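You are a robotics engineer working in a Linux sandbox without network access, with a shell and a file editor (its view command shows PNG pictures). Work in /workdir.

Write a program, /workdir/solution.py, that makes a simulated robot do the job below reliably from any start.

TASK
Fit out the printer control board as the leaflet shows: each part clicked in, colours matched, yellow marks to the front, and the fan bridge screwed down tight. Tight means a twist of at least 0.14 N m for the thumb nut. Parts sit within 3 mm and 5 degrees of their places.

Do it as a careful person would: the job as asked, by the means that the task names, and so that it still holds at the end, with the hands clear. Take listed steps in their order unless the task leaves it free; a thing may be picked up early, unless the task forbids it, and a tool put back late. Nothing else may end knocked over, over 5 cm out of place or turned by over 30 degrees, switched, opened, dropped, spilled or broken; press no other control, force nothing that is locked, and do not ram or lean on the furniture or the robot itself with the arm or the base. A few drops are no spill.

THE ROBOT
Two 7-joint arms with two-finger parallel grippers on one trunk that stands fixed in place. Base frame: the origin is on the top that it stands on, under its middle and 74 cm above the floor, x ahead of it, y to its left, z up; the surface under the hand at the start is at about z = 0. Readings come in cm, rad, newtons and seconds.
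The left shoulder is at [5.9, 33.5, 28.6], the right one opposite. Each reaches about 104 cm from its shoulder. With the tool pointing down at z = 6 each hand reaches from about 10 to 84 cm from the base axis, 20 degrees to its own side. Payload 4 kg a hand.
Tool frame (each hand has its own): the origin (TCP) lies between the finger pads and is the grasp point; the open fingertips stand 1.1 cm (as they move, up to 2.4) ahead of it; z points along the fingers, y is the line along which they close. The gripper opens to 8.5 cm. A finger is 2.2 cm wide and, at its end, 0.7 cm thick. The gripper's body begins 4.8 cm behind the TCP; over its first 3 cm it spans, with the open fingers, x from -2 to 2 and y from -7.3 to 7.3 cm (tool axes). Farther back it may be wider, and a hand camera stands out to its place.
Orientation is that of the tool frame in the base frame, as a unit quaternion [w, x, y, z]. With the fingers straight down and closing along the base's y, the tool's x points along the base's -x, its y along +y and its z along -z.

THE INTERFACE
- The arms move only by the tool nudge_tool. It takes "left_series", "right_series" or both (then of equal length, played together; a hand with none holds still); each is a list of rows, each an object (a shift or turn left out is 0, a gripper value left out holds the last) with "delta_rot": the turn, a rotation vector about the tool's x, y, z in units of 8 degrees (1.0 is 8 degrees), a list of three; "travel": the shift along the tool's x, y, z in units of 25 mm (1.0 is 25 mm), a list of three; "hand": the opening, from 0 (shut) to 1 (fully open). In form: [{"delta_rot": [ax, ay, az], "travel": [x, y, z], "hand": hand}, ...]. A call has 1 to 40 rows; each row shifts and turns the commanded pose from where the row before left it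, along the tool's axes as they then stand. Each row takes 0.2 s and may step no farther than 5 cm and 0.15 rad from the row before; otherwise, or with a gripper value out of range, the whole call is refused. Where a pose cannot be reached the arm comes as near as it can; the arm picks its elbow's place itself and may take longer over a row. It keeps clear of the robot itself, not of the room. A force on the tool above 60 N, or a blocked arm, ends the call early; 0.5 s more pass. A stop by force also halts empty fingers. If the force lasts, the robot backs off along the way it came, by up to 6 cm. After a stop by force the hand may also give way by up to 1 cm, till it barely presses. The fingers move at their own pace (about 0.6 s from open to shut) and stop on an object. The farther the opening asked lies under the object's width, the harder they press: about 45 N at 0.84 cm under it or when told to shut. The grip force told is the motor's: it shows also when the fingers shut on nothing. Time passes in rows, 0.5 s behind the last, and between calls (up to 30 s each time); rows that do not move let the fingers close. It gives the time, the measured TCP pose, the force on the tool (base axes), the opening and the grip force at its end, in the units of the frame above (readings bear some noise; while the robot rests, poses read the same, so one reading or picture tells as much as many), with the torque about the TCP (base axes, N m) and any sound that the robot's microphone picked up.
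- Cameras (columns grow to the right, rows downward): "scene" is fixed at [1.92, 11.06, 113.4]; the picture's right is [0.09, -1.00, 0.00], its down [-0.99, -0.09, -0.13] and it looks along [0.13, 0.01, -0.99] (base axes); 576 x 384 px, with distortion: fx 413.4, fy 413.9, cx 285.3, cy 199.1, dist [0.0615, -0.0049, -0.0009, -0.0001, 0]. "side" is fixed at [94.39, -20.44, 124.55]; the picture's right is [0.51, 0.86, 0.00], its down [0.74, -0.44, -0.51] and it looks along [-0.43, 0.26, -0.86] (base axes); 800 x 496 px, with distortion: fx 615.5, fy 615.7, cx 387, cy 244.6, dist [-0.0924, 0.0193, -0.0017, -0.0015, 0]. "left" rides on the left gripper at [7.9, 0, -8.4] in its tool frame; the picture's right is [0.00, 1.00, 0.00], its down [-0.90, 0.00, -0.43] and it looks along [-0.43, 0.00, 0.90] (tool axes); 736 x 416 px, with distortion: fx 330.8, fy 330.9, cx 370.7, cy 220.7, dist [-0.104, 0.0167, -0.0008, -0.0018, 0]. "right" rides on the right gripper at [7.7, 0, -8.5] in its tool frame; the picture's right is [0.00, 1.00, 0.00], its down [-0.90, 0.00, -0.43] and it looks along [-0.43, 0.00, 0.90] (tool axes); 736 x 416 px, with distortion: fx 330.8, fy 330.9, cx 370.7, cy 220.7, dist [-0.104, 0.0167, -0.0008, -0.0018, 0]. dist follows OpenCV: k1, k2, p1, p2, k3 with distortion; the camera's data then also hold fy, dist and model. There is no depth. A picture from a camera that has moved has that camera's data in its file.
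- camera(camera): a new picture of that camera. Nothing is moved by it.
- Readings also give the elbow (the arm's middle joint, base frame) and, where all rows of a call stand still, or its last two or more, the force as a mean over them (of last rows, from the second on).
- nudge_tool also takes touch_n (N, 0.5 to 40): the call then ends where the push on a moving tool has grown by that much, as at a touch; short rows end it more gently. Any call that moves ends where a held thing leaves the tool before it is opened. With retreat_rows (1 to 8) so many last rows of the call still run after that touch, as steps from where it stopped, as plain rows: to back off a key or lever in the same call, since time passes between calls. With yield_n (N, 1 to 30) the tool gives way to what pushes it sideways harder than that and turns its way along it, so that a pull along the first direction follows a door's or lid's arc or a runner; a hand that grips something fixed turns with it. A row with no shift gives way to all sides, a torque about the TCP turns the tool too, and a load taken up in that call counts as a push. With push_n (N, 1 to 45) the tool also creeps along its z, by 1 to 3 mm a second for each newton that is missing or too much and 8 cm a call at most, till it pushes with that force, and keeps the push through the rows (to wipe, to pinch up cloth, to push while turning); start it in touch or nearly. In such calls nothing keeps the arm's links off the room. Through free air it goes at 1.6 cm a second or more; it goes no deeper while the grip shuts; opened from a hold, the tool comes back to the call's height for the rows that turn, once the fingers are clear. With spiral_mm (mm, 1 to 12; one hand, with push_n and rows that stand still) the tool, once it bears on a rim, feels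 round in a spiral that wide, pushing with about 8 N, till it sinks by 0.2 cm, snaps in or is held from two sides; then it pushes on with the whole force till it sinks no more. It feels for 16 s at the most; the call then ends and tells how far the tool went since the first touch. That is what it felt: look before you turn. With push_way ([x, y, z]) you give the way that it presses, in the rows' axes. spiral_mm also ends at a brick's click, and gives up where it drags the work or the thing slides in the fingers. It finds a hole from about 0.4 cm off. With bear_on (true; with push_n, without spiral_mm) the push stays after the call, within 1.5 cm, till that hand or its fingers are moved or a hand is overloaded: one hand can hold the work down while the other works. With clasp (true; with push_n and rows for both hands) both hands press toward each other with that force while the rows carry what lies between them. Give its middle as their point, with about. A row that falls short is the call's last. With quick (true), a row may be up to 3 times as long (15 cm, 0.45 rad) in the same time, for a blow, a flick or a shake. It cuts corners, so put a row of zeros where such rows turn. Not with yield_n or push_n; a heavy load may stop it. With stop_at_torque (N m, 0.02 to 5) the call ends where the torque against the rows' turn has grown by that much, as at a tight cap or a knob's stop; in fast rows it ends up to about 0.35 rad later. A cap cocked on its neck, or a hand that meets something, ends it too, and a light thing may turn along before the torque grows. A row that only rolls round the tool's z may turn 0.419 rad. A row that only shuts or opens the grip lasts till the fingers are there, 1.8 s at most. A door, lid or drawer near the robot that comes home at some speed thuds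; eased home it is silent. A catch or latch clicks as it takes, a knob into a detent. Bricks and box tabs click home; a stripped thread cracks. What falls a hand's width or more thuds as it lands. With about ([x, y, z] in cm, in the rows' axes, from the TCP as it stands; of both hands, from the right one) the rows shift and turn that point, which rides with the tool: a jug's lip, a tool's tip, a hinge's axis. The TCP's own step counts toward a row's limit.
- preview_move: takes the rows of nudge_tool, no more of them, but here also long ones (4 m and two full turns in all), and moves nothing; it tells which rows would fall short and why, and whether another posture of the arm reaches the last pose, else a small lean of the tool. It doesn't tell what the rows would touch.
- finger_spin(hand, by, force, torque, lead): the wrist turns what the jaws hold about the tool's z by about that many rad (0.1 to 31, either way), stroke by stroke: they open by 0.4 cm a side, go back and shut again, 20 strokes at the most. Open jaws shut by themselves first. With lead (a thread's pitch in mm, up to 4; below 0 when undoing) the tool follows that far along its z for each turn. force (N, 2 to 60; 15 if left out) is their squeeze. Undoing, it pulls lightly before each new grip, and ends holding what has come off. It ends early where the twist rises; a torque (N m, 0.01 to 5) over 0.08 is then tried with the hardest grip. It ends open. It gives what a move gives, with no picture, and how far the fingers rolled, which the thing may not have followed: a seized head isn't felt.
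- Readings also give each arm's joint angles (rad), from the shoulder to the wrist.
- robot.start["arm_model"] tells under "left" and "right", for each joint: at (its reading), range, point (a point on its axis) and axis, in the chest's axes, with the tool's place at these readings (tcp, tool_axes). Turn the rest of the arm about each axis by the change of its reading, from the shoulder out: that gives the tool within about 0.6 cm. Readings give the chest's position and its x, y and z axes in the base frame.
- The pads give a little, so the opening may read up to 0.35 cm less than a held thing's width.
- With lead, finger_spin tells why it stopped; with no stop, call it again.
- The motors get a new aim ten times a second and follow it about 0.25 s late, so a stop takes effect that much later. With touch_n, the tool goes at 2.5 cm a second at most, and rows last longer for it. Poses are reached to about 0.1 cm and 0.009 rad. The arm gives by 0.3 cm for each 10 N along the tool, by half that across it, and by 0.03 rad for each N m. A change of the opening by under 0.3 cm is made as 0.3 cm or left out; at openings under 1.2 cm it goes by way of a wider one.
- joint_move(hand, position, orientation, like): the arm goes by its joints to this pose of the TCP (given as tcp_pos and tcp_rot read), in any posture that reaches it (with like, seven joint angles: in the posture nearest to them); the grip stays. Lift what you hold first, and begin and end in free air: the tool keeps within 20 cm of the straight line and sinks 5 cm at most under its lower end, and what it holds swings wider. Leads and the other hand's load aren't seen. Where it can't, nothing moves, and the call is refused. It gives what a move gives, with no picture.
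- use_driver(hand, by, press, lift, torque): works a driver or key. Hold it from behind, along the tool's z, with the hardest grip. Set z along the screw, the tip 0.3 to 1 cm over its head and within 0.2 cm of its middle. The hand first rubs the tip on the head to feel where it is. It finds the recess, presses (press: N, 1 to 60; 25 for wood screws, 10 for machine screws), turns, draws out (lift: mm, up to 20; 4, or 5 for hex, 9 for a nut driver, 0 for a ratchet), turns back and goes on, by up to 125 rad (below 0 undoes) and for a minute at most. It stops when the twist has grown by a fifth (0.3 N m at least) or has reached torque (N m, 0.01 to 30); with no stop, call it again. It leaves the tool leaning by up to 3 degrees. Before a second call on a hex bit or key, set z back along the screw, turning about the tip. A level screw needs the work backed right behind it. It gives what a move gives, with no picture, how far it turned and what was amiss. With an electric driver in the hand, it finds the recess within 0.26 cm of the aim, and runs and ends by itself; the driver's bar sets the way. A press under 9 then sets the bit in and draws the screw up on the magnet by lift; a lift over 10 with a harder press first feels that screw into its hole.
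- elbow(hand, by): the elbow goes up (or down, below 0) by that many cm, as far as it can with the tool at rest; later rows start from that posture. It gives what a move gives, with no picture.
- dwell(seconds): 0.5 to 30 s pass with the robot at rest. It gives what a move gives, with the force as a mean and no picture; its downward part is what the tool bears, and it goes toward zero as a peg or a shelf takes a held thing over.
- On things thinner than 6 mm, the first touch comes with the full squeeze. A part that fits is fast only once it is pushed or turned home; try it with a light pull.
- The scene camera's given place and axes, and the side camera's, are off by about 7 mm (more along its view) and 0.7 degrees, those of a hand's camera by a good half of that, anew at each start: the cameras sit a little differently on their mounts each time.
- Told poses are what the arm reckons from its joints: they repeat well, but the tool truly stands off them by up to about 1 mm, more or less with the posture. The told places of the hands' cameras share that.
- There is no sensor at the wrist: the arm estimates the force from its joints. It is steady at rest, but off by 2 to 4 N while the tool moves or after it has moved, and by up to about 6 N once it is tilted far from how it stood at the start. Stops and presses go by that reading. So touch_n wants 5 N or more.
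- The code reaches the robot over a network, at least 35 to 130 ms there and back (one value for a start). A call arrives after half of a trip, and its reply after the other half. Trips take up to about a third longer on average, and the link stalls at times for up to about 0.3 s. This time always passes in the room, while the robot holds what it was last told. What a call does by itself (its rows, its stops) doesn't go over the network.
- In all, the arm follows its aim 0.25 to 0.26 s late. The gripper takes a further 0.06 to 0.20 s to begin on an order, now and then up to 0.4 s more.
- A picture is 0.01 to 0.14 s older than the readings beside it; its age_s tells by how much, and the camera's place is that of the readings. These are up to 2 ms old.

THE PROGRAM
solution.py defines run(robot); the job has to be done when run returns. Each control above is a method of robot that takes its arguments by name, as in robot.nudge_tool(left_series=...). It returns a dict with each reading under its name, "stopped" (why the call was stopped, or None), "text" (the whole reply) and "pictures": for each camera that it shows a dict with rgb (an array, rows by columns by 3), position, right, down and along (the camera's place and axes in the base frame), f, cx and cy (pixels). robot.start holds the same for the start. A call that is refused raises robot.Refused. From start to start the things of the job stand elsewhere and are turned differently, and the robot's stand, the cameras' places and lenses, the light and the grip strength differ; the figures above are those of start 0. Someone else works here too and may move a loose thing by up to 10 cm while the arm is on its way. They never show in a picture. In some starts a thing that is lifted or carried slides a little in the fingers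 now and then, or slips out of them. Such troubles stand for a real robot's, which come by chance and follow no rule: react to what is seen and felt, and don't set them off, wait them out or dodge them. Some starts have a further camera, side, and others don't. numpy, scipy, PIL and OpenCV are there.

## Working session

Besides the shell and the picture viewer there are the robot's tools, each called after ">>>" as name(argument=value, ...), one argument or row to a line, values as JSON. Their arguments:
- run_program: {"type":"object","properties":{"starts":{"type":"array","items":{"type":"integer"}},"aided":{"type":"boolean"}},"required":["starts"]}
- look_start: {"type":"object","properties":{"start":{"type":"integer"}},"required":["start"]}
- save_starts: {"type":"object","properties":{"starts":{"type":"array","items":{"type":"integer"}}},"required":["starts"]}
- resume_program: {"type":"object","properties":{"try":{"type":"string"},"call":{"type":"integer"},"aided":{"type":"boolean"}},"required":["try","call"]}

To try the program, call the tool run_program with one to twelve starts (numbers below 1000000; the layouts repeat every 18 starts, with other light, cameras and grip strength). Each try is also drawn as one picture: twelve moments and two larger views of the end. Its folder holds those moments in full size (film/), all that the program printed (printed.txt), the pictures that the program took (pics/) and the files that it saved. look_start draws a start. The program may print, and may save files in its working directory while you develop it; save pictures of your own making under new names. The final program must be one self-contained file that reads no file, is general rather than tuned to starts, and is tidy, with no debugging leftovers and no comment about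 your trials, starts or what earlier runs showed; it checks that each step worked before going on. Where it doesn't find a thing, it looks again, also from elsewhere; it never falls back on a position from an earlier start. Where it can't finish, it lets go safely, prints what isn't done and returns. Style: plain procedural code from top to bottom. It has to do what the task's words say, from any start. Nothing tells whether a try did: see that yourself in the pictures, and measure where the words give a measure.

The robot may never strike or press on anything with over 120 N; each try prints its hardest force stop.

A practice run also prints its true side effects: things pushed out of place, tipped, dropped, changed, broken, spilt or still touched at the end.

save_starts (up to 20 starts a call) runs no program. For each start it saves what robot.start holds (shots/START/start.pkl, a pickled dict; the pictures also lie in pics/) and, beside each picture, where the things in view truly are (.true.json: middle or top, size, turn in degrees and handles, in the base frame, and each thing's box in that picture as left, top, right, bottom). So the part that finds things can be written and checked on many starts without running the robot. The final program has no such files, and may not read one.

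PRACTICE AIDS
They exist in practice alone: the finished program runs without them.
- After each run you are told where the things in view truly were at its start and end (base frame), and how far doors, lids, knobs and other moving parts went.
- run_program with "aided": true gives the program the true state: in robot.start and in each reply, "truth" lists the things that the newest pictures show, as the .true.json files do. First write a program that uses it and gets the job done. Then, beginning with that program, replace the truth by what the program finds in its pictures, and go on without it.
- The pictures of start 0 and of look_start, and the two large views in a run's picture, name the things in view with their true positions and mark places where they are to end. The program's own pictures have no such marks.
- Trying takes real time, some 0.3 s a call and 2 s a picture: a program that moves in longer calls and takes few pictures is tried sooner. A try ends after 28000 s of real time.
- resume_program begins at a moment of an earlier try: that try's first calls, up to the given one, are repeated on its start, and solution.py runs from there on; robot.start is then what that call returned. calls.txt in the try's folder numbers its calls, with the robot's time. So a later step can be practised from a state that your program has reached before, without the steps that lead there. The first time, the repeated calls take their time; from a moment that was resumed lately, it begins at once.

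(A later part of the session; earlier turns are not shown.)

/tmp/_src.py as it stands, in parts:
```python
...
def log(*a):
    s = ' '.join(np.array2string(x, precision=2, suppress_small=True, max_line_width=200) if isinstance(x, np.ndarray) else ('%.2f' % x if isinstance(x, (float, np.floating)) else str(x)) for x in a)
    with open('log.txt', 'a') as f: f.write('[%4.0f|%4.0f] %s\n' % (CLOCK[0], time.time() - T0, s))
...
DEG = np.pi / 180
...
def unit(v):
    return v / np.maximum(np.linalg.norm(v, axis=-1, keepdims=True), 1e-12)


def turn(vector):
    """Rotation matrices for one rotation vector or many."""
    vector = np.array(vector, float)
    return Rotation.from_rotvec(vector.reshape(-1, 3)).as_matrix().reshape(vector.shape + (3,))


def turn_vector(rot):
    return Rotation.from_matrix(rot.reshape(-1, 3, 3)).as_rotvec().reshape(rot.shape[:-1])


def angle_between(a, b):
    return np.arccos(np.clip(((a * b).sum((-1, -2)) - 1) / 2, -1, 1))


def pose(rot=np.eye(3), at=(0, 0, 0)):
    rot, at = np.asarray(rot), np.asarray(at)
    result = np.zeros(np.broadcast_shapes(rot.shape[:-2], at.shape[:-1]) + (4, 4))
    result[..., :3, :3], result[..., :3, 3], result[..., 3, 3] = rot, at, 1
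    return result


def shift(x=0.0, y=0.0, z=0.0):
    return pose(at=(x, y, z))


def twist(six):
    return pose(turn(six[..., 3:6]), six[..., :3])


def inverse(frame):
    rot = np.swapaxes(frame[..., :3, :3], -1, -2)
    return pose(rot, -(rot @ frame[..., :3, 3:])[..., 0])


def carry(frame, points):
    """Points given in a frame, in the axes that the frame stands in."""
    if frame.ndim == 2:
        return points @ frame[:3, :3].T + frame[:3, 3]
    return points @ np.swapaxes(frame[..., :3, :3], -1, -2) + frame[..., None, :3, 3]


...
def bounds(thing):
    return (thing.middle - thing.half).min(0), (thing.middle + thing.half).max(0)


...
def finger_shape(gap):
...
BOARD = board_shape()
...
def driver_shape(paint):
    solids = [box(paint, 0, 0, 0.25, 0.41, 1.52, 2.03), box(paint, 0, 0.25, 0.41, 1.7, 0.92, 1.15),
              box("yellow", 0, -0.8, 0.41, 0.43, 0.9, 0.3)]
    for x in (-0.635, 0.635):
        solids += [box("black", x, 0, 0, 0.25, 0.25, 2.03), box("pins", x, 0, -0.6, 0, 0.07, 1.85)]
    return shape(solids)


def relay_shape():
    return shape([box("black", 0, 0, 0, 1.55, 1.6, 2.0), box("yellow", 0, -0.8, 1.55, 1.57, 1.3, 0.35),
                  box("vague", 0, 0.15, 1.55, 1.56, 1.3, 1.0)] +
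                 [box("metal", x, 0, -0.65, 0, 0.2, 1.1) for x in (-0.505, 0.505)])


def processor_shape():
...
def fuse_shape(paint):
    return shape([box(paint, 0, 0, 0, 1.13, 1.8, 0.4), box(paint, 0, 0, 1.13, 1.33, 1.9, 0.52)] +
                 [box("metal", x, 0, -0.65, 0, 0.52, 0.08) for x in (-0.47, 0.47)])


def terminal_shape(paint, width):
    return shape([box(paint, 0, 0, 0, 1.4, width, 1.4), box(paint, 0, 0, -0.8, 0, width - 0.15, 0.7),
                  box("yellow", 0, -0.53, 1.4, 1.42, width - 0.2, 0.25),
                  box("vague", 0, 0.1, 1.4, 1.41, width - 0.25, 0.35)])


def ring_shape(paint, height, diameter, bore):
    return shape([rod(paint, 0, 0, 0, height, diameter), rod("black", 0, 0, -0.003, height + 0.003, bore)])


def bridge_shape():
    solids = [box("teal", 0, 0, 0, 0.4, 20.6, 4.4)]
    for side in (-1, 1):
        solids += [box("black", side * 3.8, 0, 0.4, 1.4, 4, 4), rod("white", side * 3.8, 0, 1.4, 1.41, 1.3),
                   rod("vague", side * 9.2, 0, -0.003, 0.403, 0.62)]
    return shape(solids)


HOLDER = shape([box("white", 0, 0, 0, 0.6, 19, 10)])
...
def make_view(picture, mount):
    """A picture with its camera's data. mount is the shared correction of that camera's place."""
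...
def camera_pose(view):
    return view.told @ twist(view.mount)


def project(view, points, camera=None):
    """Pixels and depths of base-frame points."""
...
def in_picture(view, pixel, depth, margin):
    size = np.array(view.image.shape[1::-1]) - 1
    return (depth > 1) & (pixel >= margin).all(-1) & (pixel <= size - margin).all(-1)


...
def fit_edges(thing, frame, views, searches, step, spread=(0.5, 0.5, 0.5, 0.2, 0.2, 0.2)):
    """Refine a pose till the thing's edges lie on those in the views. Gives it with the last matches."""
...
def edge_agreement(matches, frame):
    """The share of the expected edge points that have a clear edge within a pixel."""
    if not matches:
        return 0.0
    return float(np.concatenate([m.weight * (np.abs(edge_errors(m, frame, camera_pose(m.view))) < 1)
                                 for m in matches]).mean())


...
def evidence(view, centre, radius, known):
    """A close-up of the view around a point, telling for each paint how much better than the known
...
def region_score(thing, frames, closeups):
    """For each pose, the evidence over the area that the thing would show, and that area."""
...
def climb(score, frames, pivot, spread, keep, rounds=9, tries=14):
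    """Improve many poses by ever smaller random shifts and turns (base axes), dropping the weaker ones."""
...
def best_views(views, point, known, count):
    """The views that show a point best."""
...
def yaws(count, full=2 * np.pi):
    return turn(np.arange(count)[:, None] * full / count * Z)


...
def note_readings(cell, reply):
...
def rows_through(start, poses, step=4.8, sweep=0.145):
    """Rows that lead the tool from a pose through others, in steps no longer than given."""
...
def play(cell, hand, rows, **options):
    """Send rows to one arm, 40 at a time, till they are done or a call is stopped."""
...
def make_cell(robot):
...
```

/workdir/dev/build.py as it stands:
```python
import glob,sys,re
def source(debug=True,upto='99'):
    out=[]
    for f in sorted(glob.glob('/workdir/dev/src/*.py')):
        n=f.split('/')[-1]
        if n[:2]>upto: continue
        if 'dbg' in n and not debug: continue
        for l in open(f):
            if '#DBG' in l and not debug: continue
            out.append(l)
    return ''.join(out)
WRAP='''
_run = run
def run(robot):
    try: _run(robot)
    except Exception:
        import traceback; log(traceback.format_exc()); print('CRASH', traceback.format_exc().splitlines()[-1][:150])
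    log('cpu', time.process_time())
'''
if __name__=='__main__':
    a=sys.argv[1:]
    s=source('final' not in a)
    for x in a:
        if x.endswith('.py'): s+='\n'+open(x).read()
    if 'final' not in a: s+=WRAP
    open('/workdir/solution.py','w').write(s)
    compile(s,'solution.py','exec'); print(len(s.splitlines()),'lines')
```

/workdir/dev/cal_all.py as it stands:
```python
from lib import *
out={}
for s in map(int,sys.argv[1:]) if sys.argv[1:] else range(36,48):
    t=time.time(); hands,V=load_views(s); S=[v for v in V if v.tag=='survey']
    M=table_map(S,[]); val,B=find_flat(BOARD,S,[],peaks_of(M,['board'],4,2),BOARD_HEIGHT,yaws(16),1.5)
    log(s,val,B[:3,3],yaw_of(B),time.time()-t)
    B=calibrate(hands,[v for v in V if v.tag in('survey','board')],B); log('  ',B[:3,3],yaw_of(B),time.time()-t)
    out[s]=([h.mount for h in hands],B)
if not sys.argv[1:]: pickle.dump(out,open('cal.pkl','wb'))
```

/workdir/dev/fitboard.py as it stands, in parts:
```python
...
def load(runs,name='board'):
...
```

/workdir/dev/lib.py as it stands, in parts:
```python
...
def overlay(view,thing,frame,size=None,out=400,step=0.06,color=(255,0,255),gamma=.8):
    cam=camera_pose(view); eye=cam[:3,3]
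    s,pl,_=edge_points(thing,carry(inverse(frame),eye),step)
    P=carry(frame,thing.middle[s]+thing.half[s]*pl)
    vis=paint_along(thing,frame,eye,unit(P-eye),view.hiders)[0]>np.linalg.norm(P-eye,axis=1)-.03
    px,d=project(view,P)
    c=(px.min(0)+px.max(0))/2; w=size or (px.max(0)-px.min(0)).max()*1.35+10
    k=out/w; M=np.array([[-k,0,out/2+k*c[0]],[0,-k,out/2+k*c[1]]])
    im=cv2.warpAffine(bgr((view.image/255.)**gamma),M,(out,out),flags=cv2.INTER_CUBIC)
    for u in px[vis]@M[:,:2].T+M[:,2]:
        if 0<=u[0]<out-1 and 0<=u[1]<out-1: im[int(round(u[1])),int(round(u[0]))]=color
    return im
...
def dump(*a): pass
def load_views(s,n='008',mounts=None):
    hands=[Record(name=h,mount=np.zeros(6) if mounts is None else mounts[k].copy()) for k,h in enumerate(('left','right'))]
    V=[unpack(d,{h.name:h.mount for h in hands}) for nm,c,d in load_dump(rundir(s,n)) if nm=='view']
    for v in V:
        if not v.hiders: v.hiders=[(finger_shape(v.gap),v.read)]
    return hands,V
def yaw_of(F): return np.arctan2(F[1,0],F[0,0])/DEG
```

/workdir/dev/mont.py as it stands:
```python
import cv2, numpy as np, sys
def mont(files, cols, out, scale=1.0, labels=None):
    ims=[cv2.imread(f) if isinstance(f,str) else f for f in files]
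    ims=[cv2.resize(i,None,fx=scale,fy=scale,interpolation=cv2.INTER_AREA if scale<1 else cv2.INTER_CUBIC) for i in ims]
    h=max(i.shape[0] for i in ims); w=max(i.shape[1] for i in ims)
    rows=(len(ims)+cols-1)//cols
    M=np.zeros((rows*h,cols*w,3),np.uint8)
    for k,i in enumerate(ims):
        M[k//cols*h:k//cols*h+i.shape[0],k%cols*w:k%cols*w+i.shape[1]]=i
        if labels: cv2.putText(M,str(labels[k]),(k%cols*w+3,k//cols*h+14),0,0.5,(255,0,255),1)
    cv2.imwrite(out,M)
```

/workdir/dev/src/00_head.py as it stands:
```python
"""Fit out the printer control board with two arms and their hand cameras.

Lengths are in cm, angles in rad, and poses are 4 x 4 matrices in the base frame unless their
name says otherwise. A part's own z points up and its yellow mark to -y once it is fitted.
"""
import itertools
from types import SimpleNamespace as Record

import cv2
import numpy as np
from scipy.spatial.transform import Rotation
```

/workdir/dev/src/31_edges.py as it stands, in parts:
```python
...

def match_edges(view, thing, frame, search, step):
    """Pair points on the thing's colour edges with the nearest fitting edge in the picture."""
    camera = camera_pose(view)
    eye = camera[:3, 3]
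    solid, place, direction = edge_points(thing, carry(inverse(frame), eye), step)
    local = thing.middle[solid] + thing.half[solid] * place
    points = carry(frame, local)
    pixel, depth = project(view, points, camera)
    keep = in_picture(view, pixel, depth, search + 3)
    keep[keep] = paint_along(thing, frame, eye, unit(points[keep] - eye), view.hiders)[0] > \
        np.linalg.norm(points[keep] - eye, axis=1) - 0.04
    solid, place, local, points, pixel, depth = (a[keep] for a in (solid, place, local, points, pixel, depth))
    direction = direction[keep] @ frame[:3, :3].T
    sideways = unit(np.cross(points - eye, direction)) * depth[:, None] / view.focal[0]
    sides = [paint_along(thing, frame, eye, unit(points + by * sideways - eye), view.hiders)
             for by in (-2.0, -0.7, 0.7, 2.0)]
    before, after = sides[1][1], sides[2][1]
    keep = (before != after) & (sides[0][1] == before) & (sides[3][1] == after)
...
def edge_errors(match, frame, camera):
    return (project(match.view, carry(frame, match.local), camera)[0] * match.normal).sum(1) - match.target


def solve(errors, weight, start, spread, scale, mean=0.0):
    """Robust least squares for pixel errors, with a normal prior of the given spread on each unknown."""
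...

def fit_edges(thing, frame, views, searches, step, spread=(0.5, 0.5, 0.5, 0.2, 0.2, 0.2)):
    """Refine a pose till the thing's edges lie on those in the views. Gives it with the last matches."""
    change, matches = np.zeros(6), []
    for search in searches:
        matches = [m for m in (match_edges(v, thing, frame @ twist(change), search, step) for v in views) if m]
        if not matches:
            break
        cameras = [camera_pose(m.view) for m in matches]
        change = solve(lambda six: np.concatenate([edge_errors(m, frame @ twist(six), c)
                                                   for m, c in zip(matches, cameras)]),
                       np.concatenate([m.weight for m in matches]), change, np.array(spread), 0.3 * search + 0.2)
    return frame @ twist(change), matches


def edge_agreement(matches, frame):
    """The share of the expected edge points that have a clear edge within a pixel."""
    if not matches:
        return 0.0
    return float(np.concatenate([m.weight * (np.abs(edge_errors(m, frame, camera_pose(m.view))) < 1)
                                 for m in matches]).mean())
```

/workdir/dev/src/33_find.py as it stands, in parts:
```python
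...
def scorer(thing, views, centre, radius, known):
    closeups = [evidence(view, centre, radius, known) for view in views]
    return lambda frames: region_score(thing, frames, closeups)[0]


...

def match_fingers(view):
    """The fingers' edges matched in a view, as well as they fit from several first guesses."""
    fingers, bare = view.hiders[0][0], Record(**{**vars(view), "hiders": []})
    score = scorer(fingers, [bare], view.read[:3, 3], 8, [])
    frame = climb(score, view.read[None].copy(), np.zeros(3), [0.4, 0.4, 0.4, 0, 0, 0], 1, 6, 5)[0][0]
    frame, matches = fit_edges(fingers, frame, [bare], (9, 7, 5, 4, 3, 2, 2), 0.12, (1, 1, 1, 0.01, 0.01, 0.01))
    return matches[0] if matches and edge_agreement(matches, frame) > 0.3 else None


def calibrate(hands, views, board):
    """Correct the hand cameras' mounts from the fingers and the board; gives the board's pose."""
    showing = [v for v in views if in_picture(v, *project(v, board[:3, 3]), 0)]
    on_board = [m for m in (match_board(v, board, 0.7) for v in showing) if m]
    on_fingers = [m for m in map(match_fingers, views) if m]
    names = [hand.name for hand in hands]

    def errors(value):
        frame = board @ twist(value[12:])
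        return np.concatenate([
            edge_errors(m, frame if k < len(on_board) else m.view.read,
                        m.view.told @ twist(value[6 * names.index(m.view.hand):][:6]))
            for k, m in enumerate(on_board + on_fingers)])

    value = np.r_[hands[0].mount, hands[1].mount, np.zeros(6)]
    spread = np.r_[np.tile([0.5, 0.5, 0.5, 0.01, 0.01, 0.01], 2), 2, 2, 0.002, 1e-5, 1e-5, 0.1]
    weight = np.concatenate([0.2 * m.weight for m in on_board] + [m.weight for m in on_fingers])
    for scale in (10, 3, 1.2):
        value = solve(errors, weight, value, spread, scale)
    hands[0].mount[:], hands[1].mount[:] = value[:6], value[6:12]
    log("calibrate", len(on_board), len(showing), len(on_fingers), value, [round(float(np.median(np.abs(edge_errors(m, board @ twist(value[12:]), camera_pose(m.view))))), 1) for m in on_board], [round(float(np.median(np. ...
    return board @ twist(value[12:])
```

```bash
cd /workdir/dev; cat > t_settle.py <<'E'
def run(robot):
    cell=make_cell(robot); L,R=cell.hands
    for h in cell.hands: h.camera=inverse(h.read)@make_view(robot.start['pictures'][h.name],h.mount).told; log(h.camera)
    for k,(d,step,pad) in enumerate([(15,4.8,0),(-15,4.8,0),(15,4.8,2),(-15,2.5,0),(1,.5,0),(-1,.5,1)]):
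        T=R.tool@shift(y=d,x=d/3)
        r=play(cell,R,rows_through(R.tool,[T],step)+[{}]*pad); log('move',d,step,pad,(inverse(T)@R.tool)[:3,3])
        for i in range(4):
            r=robot.camera(camera='right'); v=make_view(r['pictures']['right'],R.mount); e=inverse(T)@v.told@inverse(R.camera)
            log('  ',r.get('clock'),e[:3,3],turn_vector(e[:3,:3])/DEG,r['pictures']['right'].get('age_s'),list(r) if k+i==0 else '')
        note_readings(cell,robot.dwell(seconds=.5)); e=inverse(T)@R.tool; log('   dwell',e[:3,3],turn_vector(e[:3,:3])/DEG)
E
python3 build.py t_settle.py
```

```text
1095 lines
```

>>> run_program(
  starts=[41],
  aided=true,
)

```text
start 41: the program ran to its end; ended at 18 s after 36 calls; force stops 0; side effects: none; picture: runs/009_start41/film.png
truly, at the start (base frame, cm): orange spacer middle [28.1, -36.4, 1.7], turned -147.0 degrees; orange spacer middle [41.2, -41.5, 1.7], turned -133.0 degrees; fan bridge middle [49.7, -34.9, 1.6], turned 178.0 degrees; purple stepper driver middle [42.4, 24.3, 0.7], turned -143.0 degrees; red stepper driver middle [26.4, 26.1, 0.7], turned 19.0 degrees; blue stepper driver middle [17.0, 15.6, 0.7], turned 131.0 degrees; white stepper driver middle [46.2, 3.6, 0.7], turned -141.0 degrees; processor module middle [44.7, 30.6, 0.7], turned -79.0 degrees; black relay middle [15.2, 44.3, 0.8], turned -98.0 degrees; red fuse middle [47.5, -12.3, 0.2], turned -125.0 degrees; blue fuse middle [43.3, 13.0, 0.6], turned -90.0 degrees; green terminal block middle [32.8, -28.1, 1.3], turned 142.0 degrees; orange terminal block middle [24.6, 3.8, 0.7], turned 138.0 degrees; thumb nut middle [24.0, -37.9, 0.7], turned -179.0 degrees; thumb nut middle [20.2, -4.5, 0.7], turned 14.0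 degrees; bridge rest middle [44.2, -27.6, 0.7], turned -101.0 degrees
truly, at the end (base frame, cm): orange spacer middle [28.1, -36.4, 1.7], turned -147.0 degrees; orange spacer middle [41.2, -41.5, 1.7], turned -133.0 degrees; fan bridge middle [49.7, -34.9, 1.6], turned 178.0 degrees; purple stepper driver middle [42.4, 24.3, 0.7], turned -143.0 degrees; red stepper driver middle [26.4, 26.1, 0.7], turned 19.0 degrees; blue stepper driver middle [17.0, 15.6, 0.7], turned 131.0 degrees; white stepper driver middle [46.2, 3.6, 0.7], turned -141.0 degrees; processor module middle [44.7, 30.6, 0.7], turned -79.0 degrees; black relay middle [15.2, 44.3, 0.8], turned -98.0 degrees; red fuse middle [47.5, -12.3, 0.2], turned -125.0 degrees; blue fuse middle [43.3, 13.0, 0.6], turned -90.0 degrees; green terminal block middle [32.8, -28.1, 1.3], turned 142.0 degrees; orange terminal block middle [24.6, 3.8, 0.7], turned 138.0 degrees; thumb nut middle [24.0, -37.9, 0.7], turned -179.0 degrees; thumb nut middle [20.2, -4.5, 0.7], turned 14.0 degrees; bridge rest middle [44.2, -27.6, 0.7], turned -101.0 degrees
```

```bash
cat /workdir/runs/009_start41/log.txt | cut -c1-330
```

```text
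[   0|   1] [[ 0.   -0.9  -0.43  7.71]
 [ 1.   -0.    0.   -0.05]
 [-0.   -0.43  0.9  -8.45]
 [ 0.    0.    0.    1.  ]]
[   0|   1] [[-0.   -0.9  -0.43  7.68]
 [ 1.   -0.    0.   -0.03]
 [-0.   -0.43  0.9  -8.39]
 [ 0.    0.    0.    1.  ]]
[   1|   2] move 15 4.80 0 [-0.07  0.05  0.03]
[   1|   3]    None [-0.05  0.08 -0.01] [ 0.15  0.01 -0.01] 0.05 ['stopped', 'text', 'taken', 'truth', 'pictures']
[   1|   5]    None [-0.01  0.08 -0.03] [ 0.1   0.   -0.01] 0.03 
[   1|   6]    None [ 0.03  0.09 -0.01] [ 0.05 -0.   -0.02] 0.03 
[   1|   7]    None [ 0.03  0.08 -0.  ] [ 0.04 -0.   -0.02] 0.05 
[   3|   7]    reply {'left_mean force': [0.0, -0.01, 0.02], 'right_mean force': [0.72, 0.16, -0.76]}
[   3|   7]    dwell [0.03 0.01 0.01] [0. 0. 0.]
[   4|   8] move -15 4.80 0 [-0.06 -0.01 -0.07]
[   4|  10]    None [-0.04  0.   -0.06] [-0.02 -0.01  0.01] 0.05 
[   4|  11]    None [-0.04  0.   -0.06] [ 0.    0.01 -0.01] 0.04 
[   4|  12]    None [-0.04 -0.01 -0.07] [ 0.01  0.01 -0.02] 0.03 
[   4|  13]    None [-0.04 -0.02 -0.07] [ 0.02  0.01 -0.01] 0.04 
[   6|  14]    reply {'left_mean force': [0.0, -0.01, 0.0], 'right_mean force': [0.81, 1.86, 0.5]}
[   6|  14]    dwell [-0.06  0.   -0.07] [0. 0. 0.]
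[   8|  16]    reply {'left_mean force': [0.03, -0.02, 0.02], 'right_mean force': [0.69, 0.56, 0.3]}
[   8|  16] move 15 4.80 2 [0.07 0.04 0.11]
[   8|  17]    None [ 0.06 -0.01  0.1 ] [ 0.03  0.02 -0.04] 0.05 
[   8|  18]    None [ 0.06 -0.01  0.1 ] [ 0.02  0.02 -0.03] 0.04 
[   8|  20]    None [ 0.06 -0.02  0.1 ] [ 0.02  0.02 -0.03] 0.04 
[   8|  21]    None [ 0.06 -0.02  0.1 ] [ 0.02  0.01 -0.03] 0.04 
[   9|  21]    reply {'left_mean force': [0.03, 0.03, -0.01], 'right_mean force': [0.89, -0.01, 0.08]}
[   9|  21]    dwell [0.06 0.01 0.1 ] [0. 0. 0.]
[  11|  23] move -15 2.50 0 [ 0.05  0.01 -0.04]
[  11|  24]    None [ 0.06  0.01 -0.06] [-0.05 -0.03 -0.02] 0.02 
[  11|  25]    None [ 0.06  0.01 -0.06] [-0.02 -0.03 -0.02] 0.04 
[  11|  26]    None [ 0.05 -0.01 -0.06] [ 0.   -0.02 -0.02] 0.04 
[  11|  27]    None [ 0.05 -0.01 -0.06] [ 0.01 -0.02 -0.01] 0.05 
[  12|  28]    reply {'left_mean force': [0.05, 0.02, -0.02], 'right_mean force': [-0.11, 1.29, -1.36]}
[  12|  28]    dwell [ 0.05  0.01 -0.03] [0. 0. 0.]
[  14|  29] move 1 0.50 0 [-0.02 -0.01  0.01]
[  14|  30]    None [-0.03 -0.02 -0.03] [ 0.01  0.01 -0.01] 0.02 
[  14|  31]    None [-0.03 -0.03 -0.03] [0.01 0.02 0.  ] 0.05 
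[  14|  32]    None [-0.03 -0.03 -0.03] [0.   0.02 0.01] 0.05 
[  14|  33]    None [-0.03 -0.03 -0.03] [-0.    0.02  0.01] 0.05 
[  15|  34]    reply {'left_mean force': [0.03, 0.02, -0.03], 'right_mean force': [0.34, -1.15, 0.64]}
[  15|  34]    dwell [-0.02 -0.03  0.01] [0. 0. 0.]
[  16|  35] move -1 0.50 1 [0.02 0.03 0.  ]
[  16|  36]    None [0.01 0.01 0.02] [ 0.02 -0.01  0.  ] 0.05 
[  16|  37]    None [0.01 0.01 0.02] [ 0.02 -0.01  0.  ] 0.03 
[  16|  38]    None [0.01 0.01 0.02] [ 0.02 -0.01 -0.  ] 0.05 
[  16|  39]    None [0.01 0.01 0.02] [ 0.02 -0.01 -0.  ] 0.03 
[  18|  39]    reply {'left_mean force': [0.07, 0.04, 0.01], 'right_mean force': [-1.85, 0.42, -0.83]}
[  18|  39]    dwell [0.02 0.04 0.01] [0. 0. 0.]
[  18|  39] cpu 1.93
```

```bash
cd /workdir/dev; sed -i 's/view\.read/view.tool/g' src/33_find.py; python3 - <<'E'
p='/workdir/dev/lib.py'; s=open(p).read()
s=s.replace("""    for v in V:
        if not v.hiders: v.hiders=[(finger_shape(v.gap),v.read)]
""","""    if not hasattr(V[0],'tool'):
        for h in hands:
            d=np.array([inverse(v.read)@v.told for v in V if v.hand==h.name]); h.camera=pose(Rotation.from_matrix(d[:,:3,:3]).mean().as_matrix(),np.median(d[:,:3,3],0))
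            for v in V:
                if v.hand==h.name: v.tool=v.told@inverse(h.camera); v.hiders=[(finger_shape(v.gap),v.tool)]
""")
s=s.replace("    px,d=project(view,P)\n","    px,d=project(view,P); ok=in_picture(view,px,d,-20); px,vis=(px[ok],vis[ok]) if ok.any() else (px,vis)\n")
open(p,'w').write(s)
p='/workdir/dev/src/33_find.py'; s=open(p).read()
a=s.index("def match_fingers"); b=s.index("def calibrate")
s=s[:a]+'''def match_fingers(view):
    """The fingers' edges matched in a view, from the best of several first guesses."""
    fingers, bare = view.hiders[0][0], Record(**{**vars(view), "hiders": []})
    score = scorer(fingers, [bare], view.tool[:3, 3], 8, [])
    frame = climb(score, view.tool[None].copy(), np.zeros(3), [0.4, 0.4, 0.4, 0, 0, 0], 1, 6, 5)[0][0]
    ray = unit(frame[:3, 3] - view.told[:3, 3])
    fits = [fit_edges(fingers, pose(at=by * ray) @ frame, [bare], (9, 6, 4, 3, 2), 0.15, (1, 1, 1, 0.01, 0.01, 0.01))
            for by in (-0.4, 0.4, 1.2)]
    frame, matches = max(fits, key=lambda fit: edge_agreement(fit[1], fit[0]))
    return matches[0] if edge_agreement(matches, frame) > 0.4 else None


'''+s[b:]
s=s.replace("on_fingers = [m for m in map(match_fingers, views) if m]","on_fingers = [m for m in map(match_fingers, views[::2]) if m]")
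open(p,'w').write(s)
E
python3 cal_all.py 2>&1 | cut -c1-300
```

```text
36 666.32 [35.035 14.228  1.56 ] -91.96 1.06
calibrate 14 15 9 [-0.062  0.519 -0.436  0.004  0.001 -0.003  0.302  0.115 -0.266  0.002  0.01  -0.     0.154  0.315  0.001 -0.    -0.     0.034] [0.3, 0.4, 0.5, 0.5, 0.4, 0.6, 0.4, 0.3, 0.8, 0.5, 0.5, 0.7, 0.6, 0.7] [0.2, 0.1, 0.2, 0.2, 0.2, 0.2, 0.2, 0.3, 0.2]
   [35.344 14.063  1.561] -90.01 5.88
37 550.58 [25.202 18.953  1.56 ] -91.11 0.69
calibrate 13 14 9 [ 0.01  -0.267  0.42  -0.006  0.002 -0.013  0.429  0.185  0.328  0.004  0.003 -0.    -0.035  0.067  0.001 -0.    -0.     0.019] [0.4, 0.5, 0.6, 0.4, 0.4, 0.4, 0.3, 0.5, 0.7, 0.4, 0.4, 0.4, 0.5] [0.1, 0.1, 0.1, 0.3, 0.3, 0.1, 0.1, 0.3, 0.3]
   [25.269 18.988  1.561] -90.03 5.29
38 536.22 [35.506 14.212  1.56 ] -91.39 0.67
calibrate 15 16 9 [-0.175  0.207 -0.33  -0.001 -0.003 -0.002 -0.295 -0.06  -0.626 -0.007 -0.006  0.     0.264 -0.241  0.002 -0.    -0.     0.025] [0.3, 1.0, 0.3, 0.4, 0.3, 0.4, 0.3, 0.3, 0.5, 0.8, 0.5, 0.7, 0.7, 0.4, 0.9] [0.2, 0.2, 0.2, 0.1, 0.2, 0.2, 0.2, 0.2, 0.2]
   [35.258 13.953  1.562] -89.98 5.55
39 425.74 [35.606 -5.564  1.56 ] -90.37 0.72
calibrate 16 16 9 [ 0.08  -0.039 -0.664  0.004 -0.004  0.003  0.06   0.477  0.681 -0.002 -0.007  0.007  0.488 -0.314  0.004 -0.    -0.     0.008] [0.4, 1.1, 0.3, 0.4, 0.3, 0.3, 0.3, 0.5, 0.3, 0.6, 0.7, 0.7, 0.6, 0.3, 0.4, 0.4] [0.2, 0.2, 0.2, 0.3, 0.3, 0.1, 0.2, 0.4, 0.3]
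   [35.288 -6.05   1.564] -89.94 5.84
40 344.70 [29.818 18.351  1.56 ] -88.81 0.61
calibrate 14 15 9 [ 0.407  0.061 -0.518 -0.003  0.003  0.001  0.151 -0.119 -0.173 -0.    -0.003 -0.002 -0.529  0.48   0.002  0.    -0.    -0.019] [0.7, 0.6, 0.4, 0.5, 0.5, 0.5, 0.5, 0.3, 0.7, 0.8, 0.9, 0.6, 0.7, 0.9] [0.2, 0.2, 0.2, 0.2, 0.3, 0.2, 0.2, 0.3, 0.3]
   [30.286 18.889  1.562] -89.92 5.51
41 472.06 [35.635  3.959  1.56 ] -88.60 0.80
calibrate 14 16 8 [-0.157 -0.205 -0.109 -0.001 -0.008 -0.004 -0.036  0.247 -0.504 -0.002  0.009 -0.006 -0.005 -0.285  0.002  0.     0.    -0.024] [0.3, 0.4, 0.4, 0.4, 0.3, 0.2, 0.2, 0.3, 0.4, 0.3, 0.5, 0.4, 0.3, 0.5] [0.2, 0.2, 0.2, 0.2, 0.2, 0.2, 0.2, 0.1]
   [35.35   3.957  1.562] -89.98 6.06
42 595.13 [35.027 14.269  1.56 ] -89.65 0.74
calibrate 13 16 9 [ 0.028 -0.218 -0.241  0.    -0.004  0.003 -0.097 -0.198  0.75  -0.006  0.004  0.005  0.244  0.31  -0.     0.     0.    -0.007] [0.4, 0.4, 0.9, 0.3, 0.3, 0.5, 0.3, 1.6, 0.4, 0.5, 0.6, 0.9, 1.5] [0.3, 0.3, 0.3, 0.2, 0.1, 0.3, 0.3, 0.2, 0.1]
   [35.339 14.027  1.56 ] -90.05 6.32
43 485.26 [35.253  3.684  1.56 ] -90.35 0.85
calibrate 15 16 9 [ 0.116  0.095  0.226  0.004  0.    -0.002  0.144  0.316 -0.237  0.002 -0.    -0.004 -0.29   0.011  0.002  0.    -0.     0.006] [0.4, 0.6, 0.5, 0.3, 0.2, 0.3, 0.5, 0.3, 2.7, 0.8, 0.3, 0.4, 0.5, 0.4, 0.5] [0.3, 0.3, 0.3, 0.3, 0.3, 0.3, 0.3, 0.3, 0.3]
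   [35.266  3.974  1.562] -90.02 6.72
44 405.57 [35.445  4.307  1.56 ] -91.18 0.82
calibrate 8 8 5 [-0.369  0.527 -0.49  -0.004 -0.006  0.    -0.014  0.726  0.258 -0.004  0.001 -0.001  0.298 -0.091  0.     0.    -0.     0.02 ] [0.3, 0.4, 0.4, 0.4, 0.4, 0.3, 0.2, 0.2] [0.2, 0.2, 0.2, 0.2, 0.2]
   [35.348  4.012  1.56 ] -90.04 3.88
45 572.34 [35.205  4.019  1.56 ] -88.39 0.90
calibrate 14 16 9 [-0.099 -0.014  0.06   0.006 -0.006 -0.003 -0.118  0.198 -0.186 -0.004 -0.004  0.003  0.009  0.07   0.002  0.     0.    -0.028] [0.3, 0.8, 0.4, 0.3, 0.3, 0.4, 0.6, 0.3, 0.8, 0.6, 0.7, 0.5, 0.5, 0.5] [0.3, 0.3, 0.3, 0.2, 0.2, 0.3, 0.3, 0.2, 0.2]
   [35.275  4.011  1.562] -89.99 6.22
46 338.55 [35.78   3.761  1.56 ] -92.13 0.95
calibrate 16 16 9 [-0.467  0.445  0.159 -0.006 -0.002 -0.001  0.218 -0.476 -0.065  0.001  0.001 -0.005 -0.267 -0.476  0.003 -0.     0.     0.038] [0.4, 0.3, 0.2, 0.4, 0.3, 0.4, 0.4, 0.3, 0.5, 0.4, 0.3, 0.7, 0.7, 0.4, 0.3, 0.6] [0.3, 0.3, 0.3, 0.2, 0.2, 0.3, 0.3, 0.2, 0.2]
   [35.315  4.045  1.563] -89.98 7.56
47 348.19 [35.698 -6.124  1.56 ] -90.13 0.88
calibrate 12 16 8 [ 0.271 -0.108  0.762  0.005  0.006  0.008 -0.446  0.113 -0.219 -0.001 -0.002 -0.001 -0.178 -0.458  0.002  0.     0.     0.003] [0.3, 0.2, 3.9, 0.4, 0.3, 0.3, 0.3, 0.8, 0.3, 0.5, 0.5, 0.5] [0.3, 0.3, 0.3, 0.4, 0.4, 0.3, 0.4, 0.4]
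   [35.241 -5.945  1.562] -89.96 7.77
```

```bash
cd /workdir/dev; cat > src/34_locate.py <<'E'


def middle_of(thing):
    return np.mean(bounds(thing), 0)


def turn_onto(a, b):
    """The least turn that takes one direction onto another."""
    axis = np.cross(a, b)
    if np.linalg.norm(axis) < 1e-6:
        axis = 1e-9 * np.cross(a, np.eye(3)[np.abs(a).argmin()])
    return turn(unit(axis) * np.arccos(np.clip(a @ b, -1, 1)))


def resting_ways(thing):
    """The directions in the thing's frame that may point down when it rests on a level top."""
    if "ways" not in thing.cache:
        hull = ConvexHull(corners_of(thing))
        ways = []
        for normal in hull.equations[:, :3]:
            face = hull.simplices[hull.equations[:, :3] @ normal > 0.9999]
            plane = turn_onto(normal, Z)[:2].T
            outline = cv2.convexHull((hull.points[face.ravel()] @ plane).astype(np.float32))
            if cv2.pointPolygonTest(outline, tuple(middle_of(thing) @ plane), True) > 0.02 and \
                    all(normal @ way < 0.999 for way in ways):
                ways.append(normal)
        thing.cache["ways"] = np.array(ways)
    return thing.cache["ways"]


def corners_of(thing):
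    square = np.array(list(itertools.product((-1, 1), repeat=3)))
    circle = np.array([(np.cos(a), np.sin(a), z) for a in np.arange(24) * np.pi / 12 for z in (-1, 1)])
    return np.concatenate([middle + half * (circle if is_round else square)
                           for middle, half, is_round in zip(thing.middle, thing.half, thing.round)
                           if half[2] > 0.03])


def distinct(thing, frames, count):
    """The first few of the poses that differ from each other."""
    kept = []
    for frame in frames:
        if len(kept) < count and not any(is_like(thing, frame, other, 0.5, 0.45) for other in kept):
            kept.append(frame)
    return kept


def is_like(thing, a, b, distance, angle):
    """Whether two poses put a thing in the same place, a ring's turn about its axis aside."""
    apart = np.arccos(min(1, abs(a[:3, 2] @ b[:3, 2]))) if thing.round.all() else angle_between(a[:3, :3], b[:3, :3])
    return apart < angle and np.linalg.norm(carry(a, middle_of(thing)) - carry(b, middle_of(thing))) < distance


def search_part(thing, views, centre, slack, known):
    """A few likely poses of a small thing near a point, by its colours alone, with their scores."""
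    middle = middle_of(thing)
    radius = np.linalg.norm(bounds(thing)[1] - middle)
    closeups = [evidence(view, centre, radius + 1.5 * slack + 0.5, known) for view in views]
    corners = corners_of(thing).astype(np.float32)

    def score(frames):
        sunk = np.maximum(-(frames[:, 2, :3].astype(np.float32) @ corners.T).min(1) - frames[:, 2, 3] - 0.1, 0)
        return region_score(thing, frames, closeups)[0] - 10 * sunk ** 2 * len(views)

    downs = np.r_[np.eye(3), -np.eye(3)] if not thing.round.all() else np.array([-Z, X, unit(X - Z)])
    rots = (yaws(14)[:, None] @ np.array([turn_onto(down, -Z) for down in downs])).reshape(-1, 3, 3)
    frames, values = climb(score, pose(rots, centre - rots @ middle), middle,
                           [0.6 * slack, 0.6 * slack, 0.4, 0.3, 0.3, 0.3], 8, 9, 10)
    return distinct(thing, frames, 3), closeups


def settle(thing, frame, views, step):
    """The nearest pose in which the thing rests on a level top, refined on the edges."""
    ways = resting_ways(thing) @ frame[:3, :3].T
    rot = turn_onto(ways[ways[:, 2].argmin()], -Z) @ frame[:3, :3]
    level = pose(rot, carry(frame, middle_of(thing)) - rot @ middle_of(thing))
    return fit_edges(thing, level, views, (3, 2), step, (0.5, 0.5, 0.5, 1e-5, 1e-5, 0.2), np.eye(3))
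E
python3 - <<'E'
p='/workdir/dev/src/31_edges.py'; s=open(p).read()
a=s.index("def fit_edges"); b=s.index("def edge_agreement")
s=s[:a]+'''def fit_edges(thing, frame, views, searches, step, spread=(0.5, 0.5, 0.5, 0.2, 0.2, 0.2), axes=None, known=()):
    """Refine a pose till the thing's edges lie on those in the views. Gives it with the last matches.

    The spread tells how far it may shift along and turn about the axes, its own if none are given."""
    hinge = pose(frame[:3, :3] if axes is None else axes, carry(frame, np.mean(bounds(thing), 0)))
    rest, change, matches = inverse(hinge) @ frame, np.zeros(6), []
    for search in searches:
        matches = [m for m in (match_edges(v, thing, frame, search, step, v.hiders + list(known)) for v in views) if m]
        if not matches:
            break
        cameras = [camera_pose(m.view) for m in matches]
        change = solve(lambda six: np.concatenate([edge_errors(m, hinge @ twist(six) @ rest, c)
                                                   for m, c in zip(matches, cameras)]),
                       np.concatenate([m.weight for m in matches]), change, np.array(spread), 0.3 * search + 0.2)
        frame = hinge @ twist(change) @ rest
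    return frame, matches


'''+s[b:]
s=s.replace("def match_edges(view, thing, frame, search, step):","def match_edges(view, thing, frame, search, step, hiders):").replace("eye), view.hiders)","eye), hiders)")
open(p,'w').write(s)
p='/workdir/dev/src/00_head.py'; s=open(p).read()
s=s.replace("from scipy.spatial.transform","from scipy.spatial import ConvexHull\nfrom scipy.spatial.transform")
open(p,'w').write(s)
E
cat >> lib.py <<'E'
def kind_shape(n):
    w=n.split()
    if 'driver' in n: return driver_shape(w[0])
    if 'relay' in n: return relay_shape()
    if 'processor' in n: return processor_shape()
    if 'fuse' in n: return fuse_shape(w[0])
    if 'terminal' in n: return terminal_shape(w[0],2.0 if w[0]=='green' else 1.5)
    if 'spacer' in n: return ring_shape('orange',3.4,1.3,.62)
    if 'nut' in n: return ring_shape('brass',1.3,2.2,.6)
    if 'fan' in n: return bridge_shape()
def tilt_of(F): return np.arccos(np.clip(F[2,2],-1,1))/DEG
E
cat > boot.py <<'E'
from lib import *
CAL=pickle.load(open('cal.pkl','rb')); TR=pickle.load(open('truth.pkl','rb')); SH={}; OUT=[]
for s in range(36,48):
    t0=time.time(); hands,V=load_views(s,mounts=CAL[s][0]); B=CAL[s][1]; known=[(BOARD,B)]
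    for t in TR[s%18]:
        if 'holder' in t['name']: known.append((HOLDER,pose(turn(t['yaw']*DEG*Z),t['centre'][:2]+[0])))
    line=[]
    for t in TR[s%18]:
        n=t['name']; th=SH.get(n) or kind_shape(n)
        if th is None: continue
        SH[n]=th; c=np.array(t['centre'],float); vs=best_views(V,c,known,4)
        if 'fan' in n:
            hyp=[pose(turn(t['yaw']*DEG*Z)@turn(a*DEG*X)@turn(b*DEG*Y),c)@shift(z=-.7) for a in (0,-t['tilt'],t['tilt']) for b in ((0,) if a else (0,-t['tilt'],t['tilt']))]; cl=[evidence(v,c,13,known) for v in vs]
        else: hyp,cl=search_part(th,vs,c,.7,known)
        fits=[fit_edges(th,h,vs,(4,3,2,2),.1 if 'fan' not in n else .3) for h in hyp]
        sc=region_score(th,np.array([f for f,m in fits]),cl); k=np.argmax(sc[0]); F,m=fits[k]
        e=carry(F,middle_of(th))-c; ag=edge_agreement(m,F)
        dt=abs(tilt_of(F)-t['tilt']); dt=min(dt,abs(180-tilt_of(F)-t['tilt'])) if th.round.all() else dt
        ok=np.linalg.norm(e)<.25 and dt<6
        OUT.append(dict(s=s,name=n,F=F,views=[[id(x) for x in V].index(id(v)) for v in vs],ok=ok,ag=ag,score=sc[0][k]/sc[1][k]))
        if not ok: line.append('%s e%.1f dt%.0f ag%.2f sc%.1f'%(n[:12],np.linalg.norm(e),dt,ag,sc[0][k]/sc[1][k]))
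    log(s,time.time()-t0,'; '.join(line))
pickle.dump(OUT,open('boot.pkl','wb'))
for n in SH: log(n,np.percentile([o['ag'] for o in OUT if o['name']==n and o['ok']] or [0],[0,50]),np.percentile([o['score'] for o in OUT if o['name']==n and o['ok']] or [0],[0,50]))
E
python3 boot.py 2>&1 | cut -c1-400
```

```text
36 13.79 white steppe e0.4 dt1 ag0.59 sc1.1; thumb nut e0.0 dt7 ag0.59 sc1.5
37 12.46 blue stepper e0.3 dt2 ag0.44 sc0.8; thumb nut e0.1 dt7 ag0.50 sc1.3
38 14.19 processor mo e0.1 dt9 ag0.74 sc1.7; orange termi e0.3 dt3 ag0.56 sc2.3
39 13.56 red fuse e0.1 dt6 ag0.83 sc1.3; thumb nut e0.1 dt65 ag0.17 sc1.5
40 13.37 processor mo e0.1 dt8 ag0.54 sc1.6; black relay e0.4 dt76 ag0.38 sc1.4; blue fuse e0.1 dt8 ag0.63 sc2.1; green termin e0.3 dt9 ag0.49 sc1.6; thumb nut e0.0 dt7 ag0.43 sc1.3; thumb nut e0.2 dt7 ag0.57 sc1.6
41 10.10 processor mo e0.2 dt9 ag0.64 sc1.7; blue fuse e0.1 dt6 ag0.49 sc1.6; thumb nut e0.1 dt7 ag0.56 sc1.5
42 12.11 processor mo e0.1 dt15 ag0.73 sc1.6; orange termi e0.1 dt8 ag0.49 sc2.3; thumb nut e0.3 dt9 ag0.39 sc0.5; thumb nut e0.1 dt13 ag0.37 sc1.6
43 10.54 orange termi e0.1 dt7 ag0.73 sc2.5
44 12.16 purple stepp e0.5 dt8 ag0.60 sc0.5; blue stepper e0.5 dt11 ag0.44 sc0.0; white steppe e0.3 dt2 ag0.76 sc0.8; red fuse e0.4 dt7 ag0.43 sc0.6; orange termi e0.2 dt15 ag0.59 sc2.2; thumb nut e0.6 dt68 ag0.35 sc0.5; thumb nut e0.1 dt78 ag0.45 sc1.3
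45 12.85 white steppe e0.6 dt6 ag0.39 sc1.3; green termin e0.2 dt6 ag0.73 sc2.0; thumb nut e0.1 dt7 ag0.36 sc1.7; thumb nut e0.3 dt82 ag0.13 sc-0.7
46 13.38 thumb nut e0.1 dt11 ag0.30 sc1.1
47 18.07 thumb nut e0.2 dt8 ag0.61 sc2.0; thumb nut e0.2 dt7 ag0.53 sc1.1
orange spacer [0.497 0.697] [1.489 1.835]
fan bridge [0.772 0.881] [1.155 1.884]
purple stepper driver [0.522 0.76 ] [0.556 1.051]
red stepper driver [0.635 0.776] [0.249 0.965]
blue stepper driver [0.702 0.778] [0.345 1.174]
white stepper driver [0.607 0.77 ] [0.662 1.287]
processor module [0.572 0.673] [0.501 0.918]
black relay [0.677 0.796] [0.382 0.926]
red fuse [0.561 0.742] [0.364 1.659]
blue fuse [0.708 0.856] [1.152 1.976]
green terminal block [0.586 0.787] [1.311 2.004]
orange terminal block [0.398 0.482] [2.364 2.485]
thumb nut [0.392 0.547] [1.118 1.479]
```

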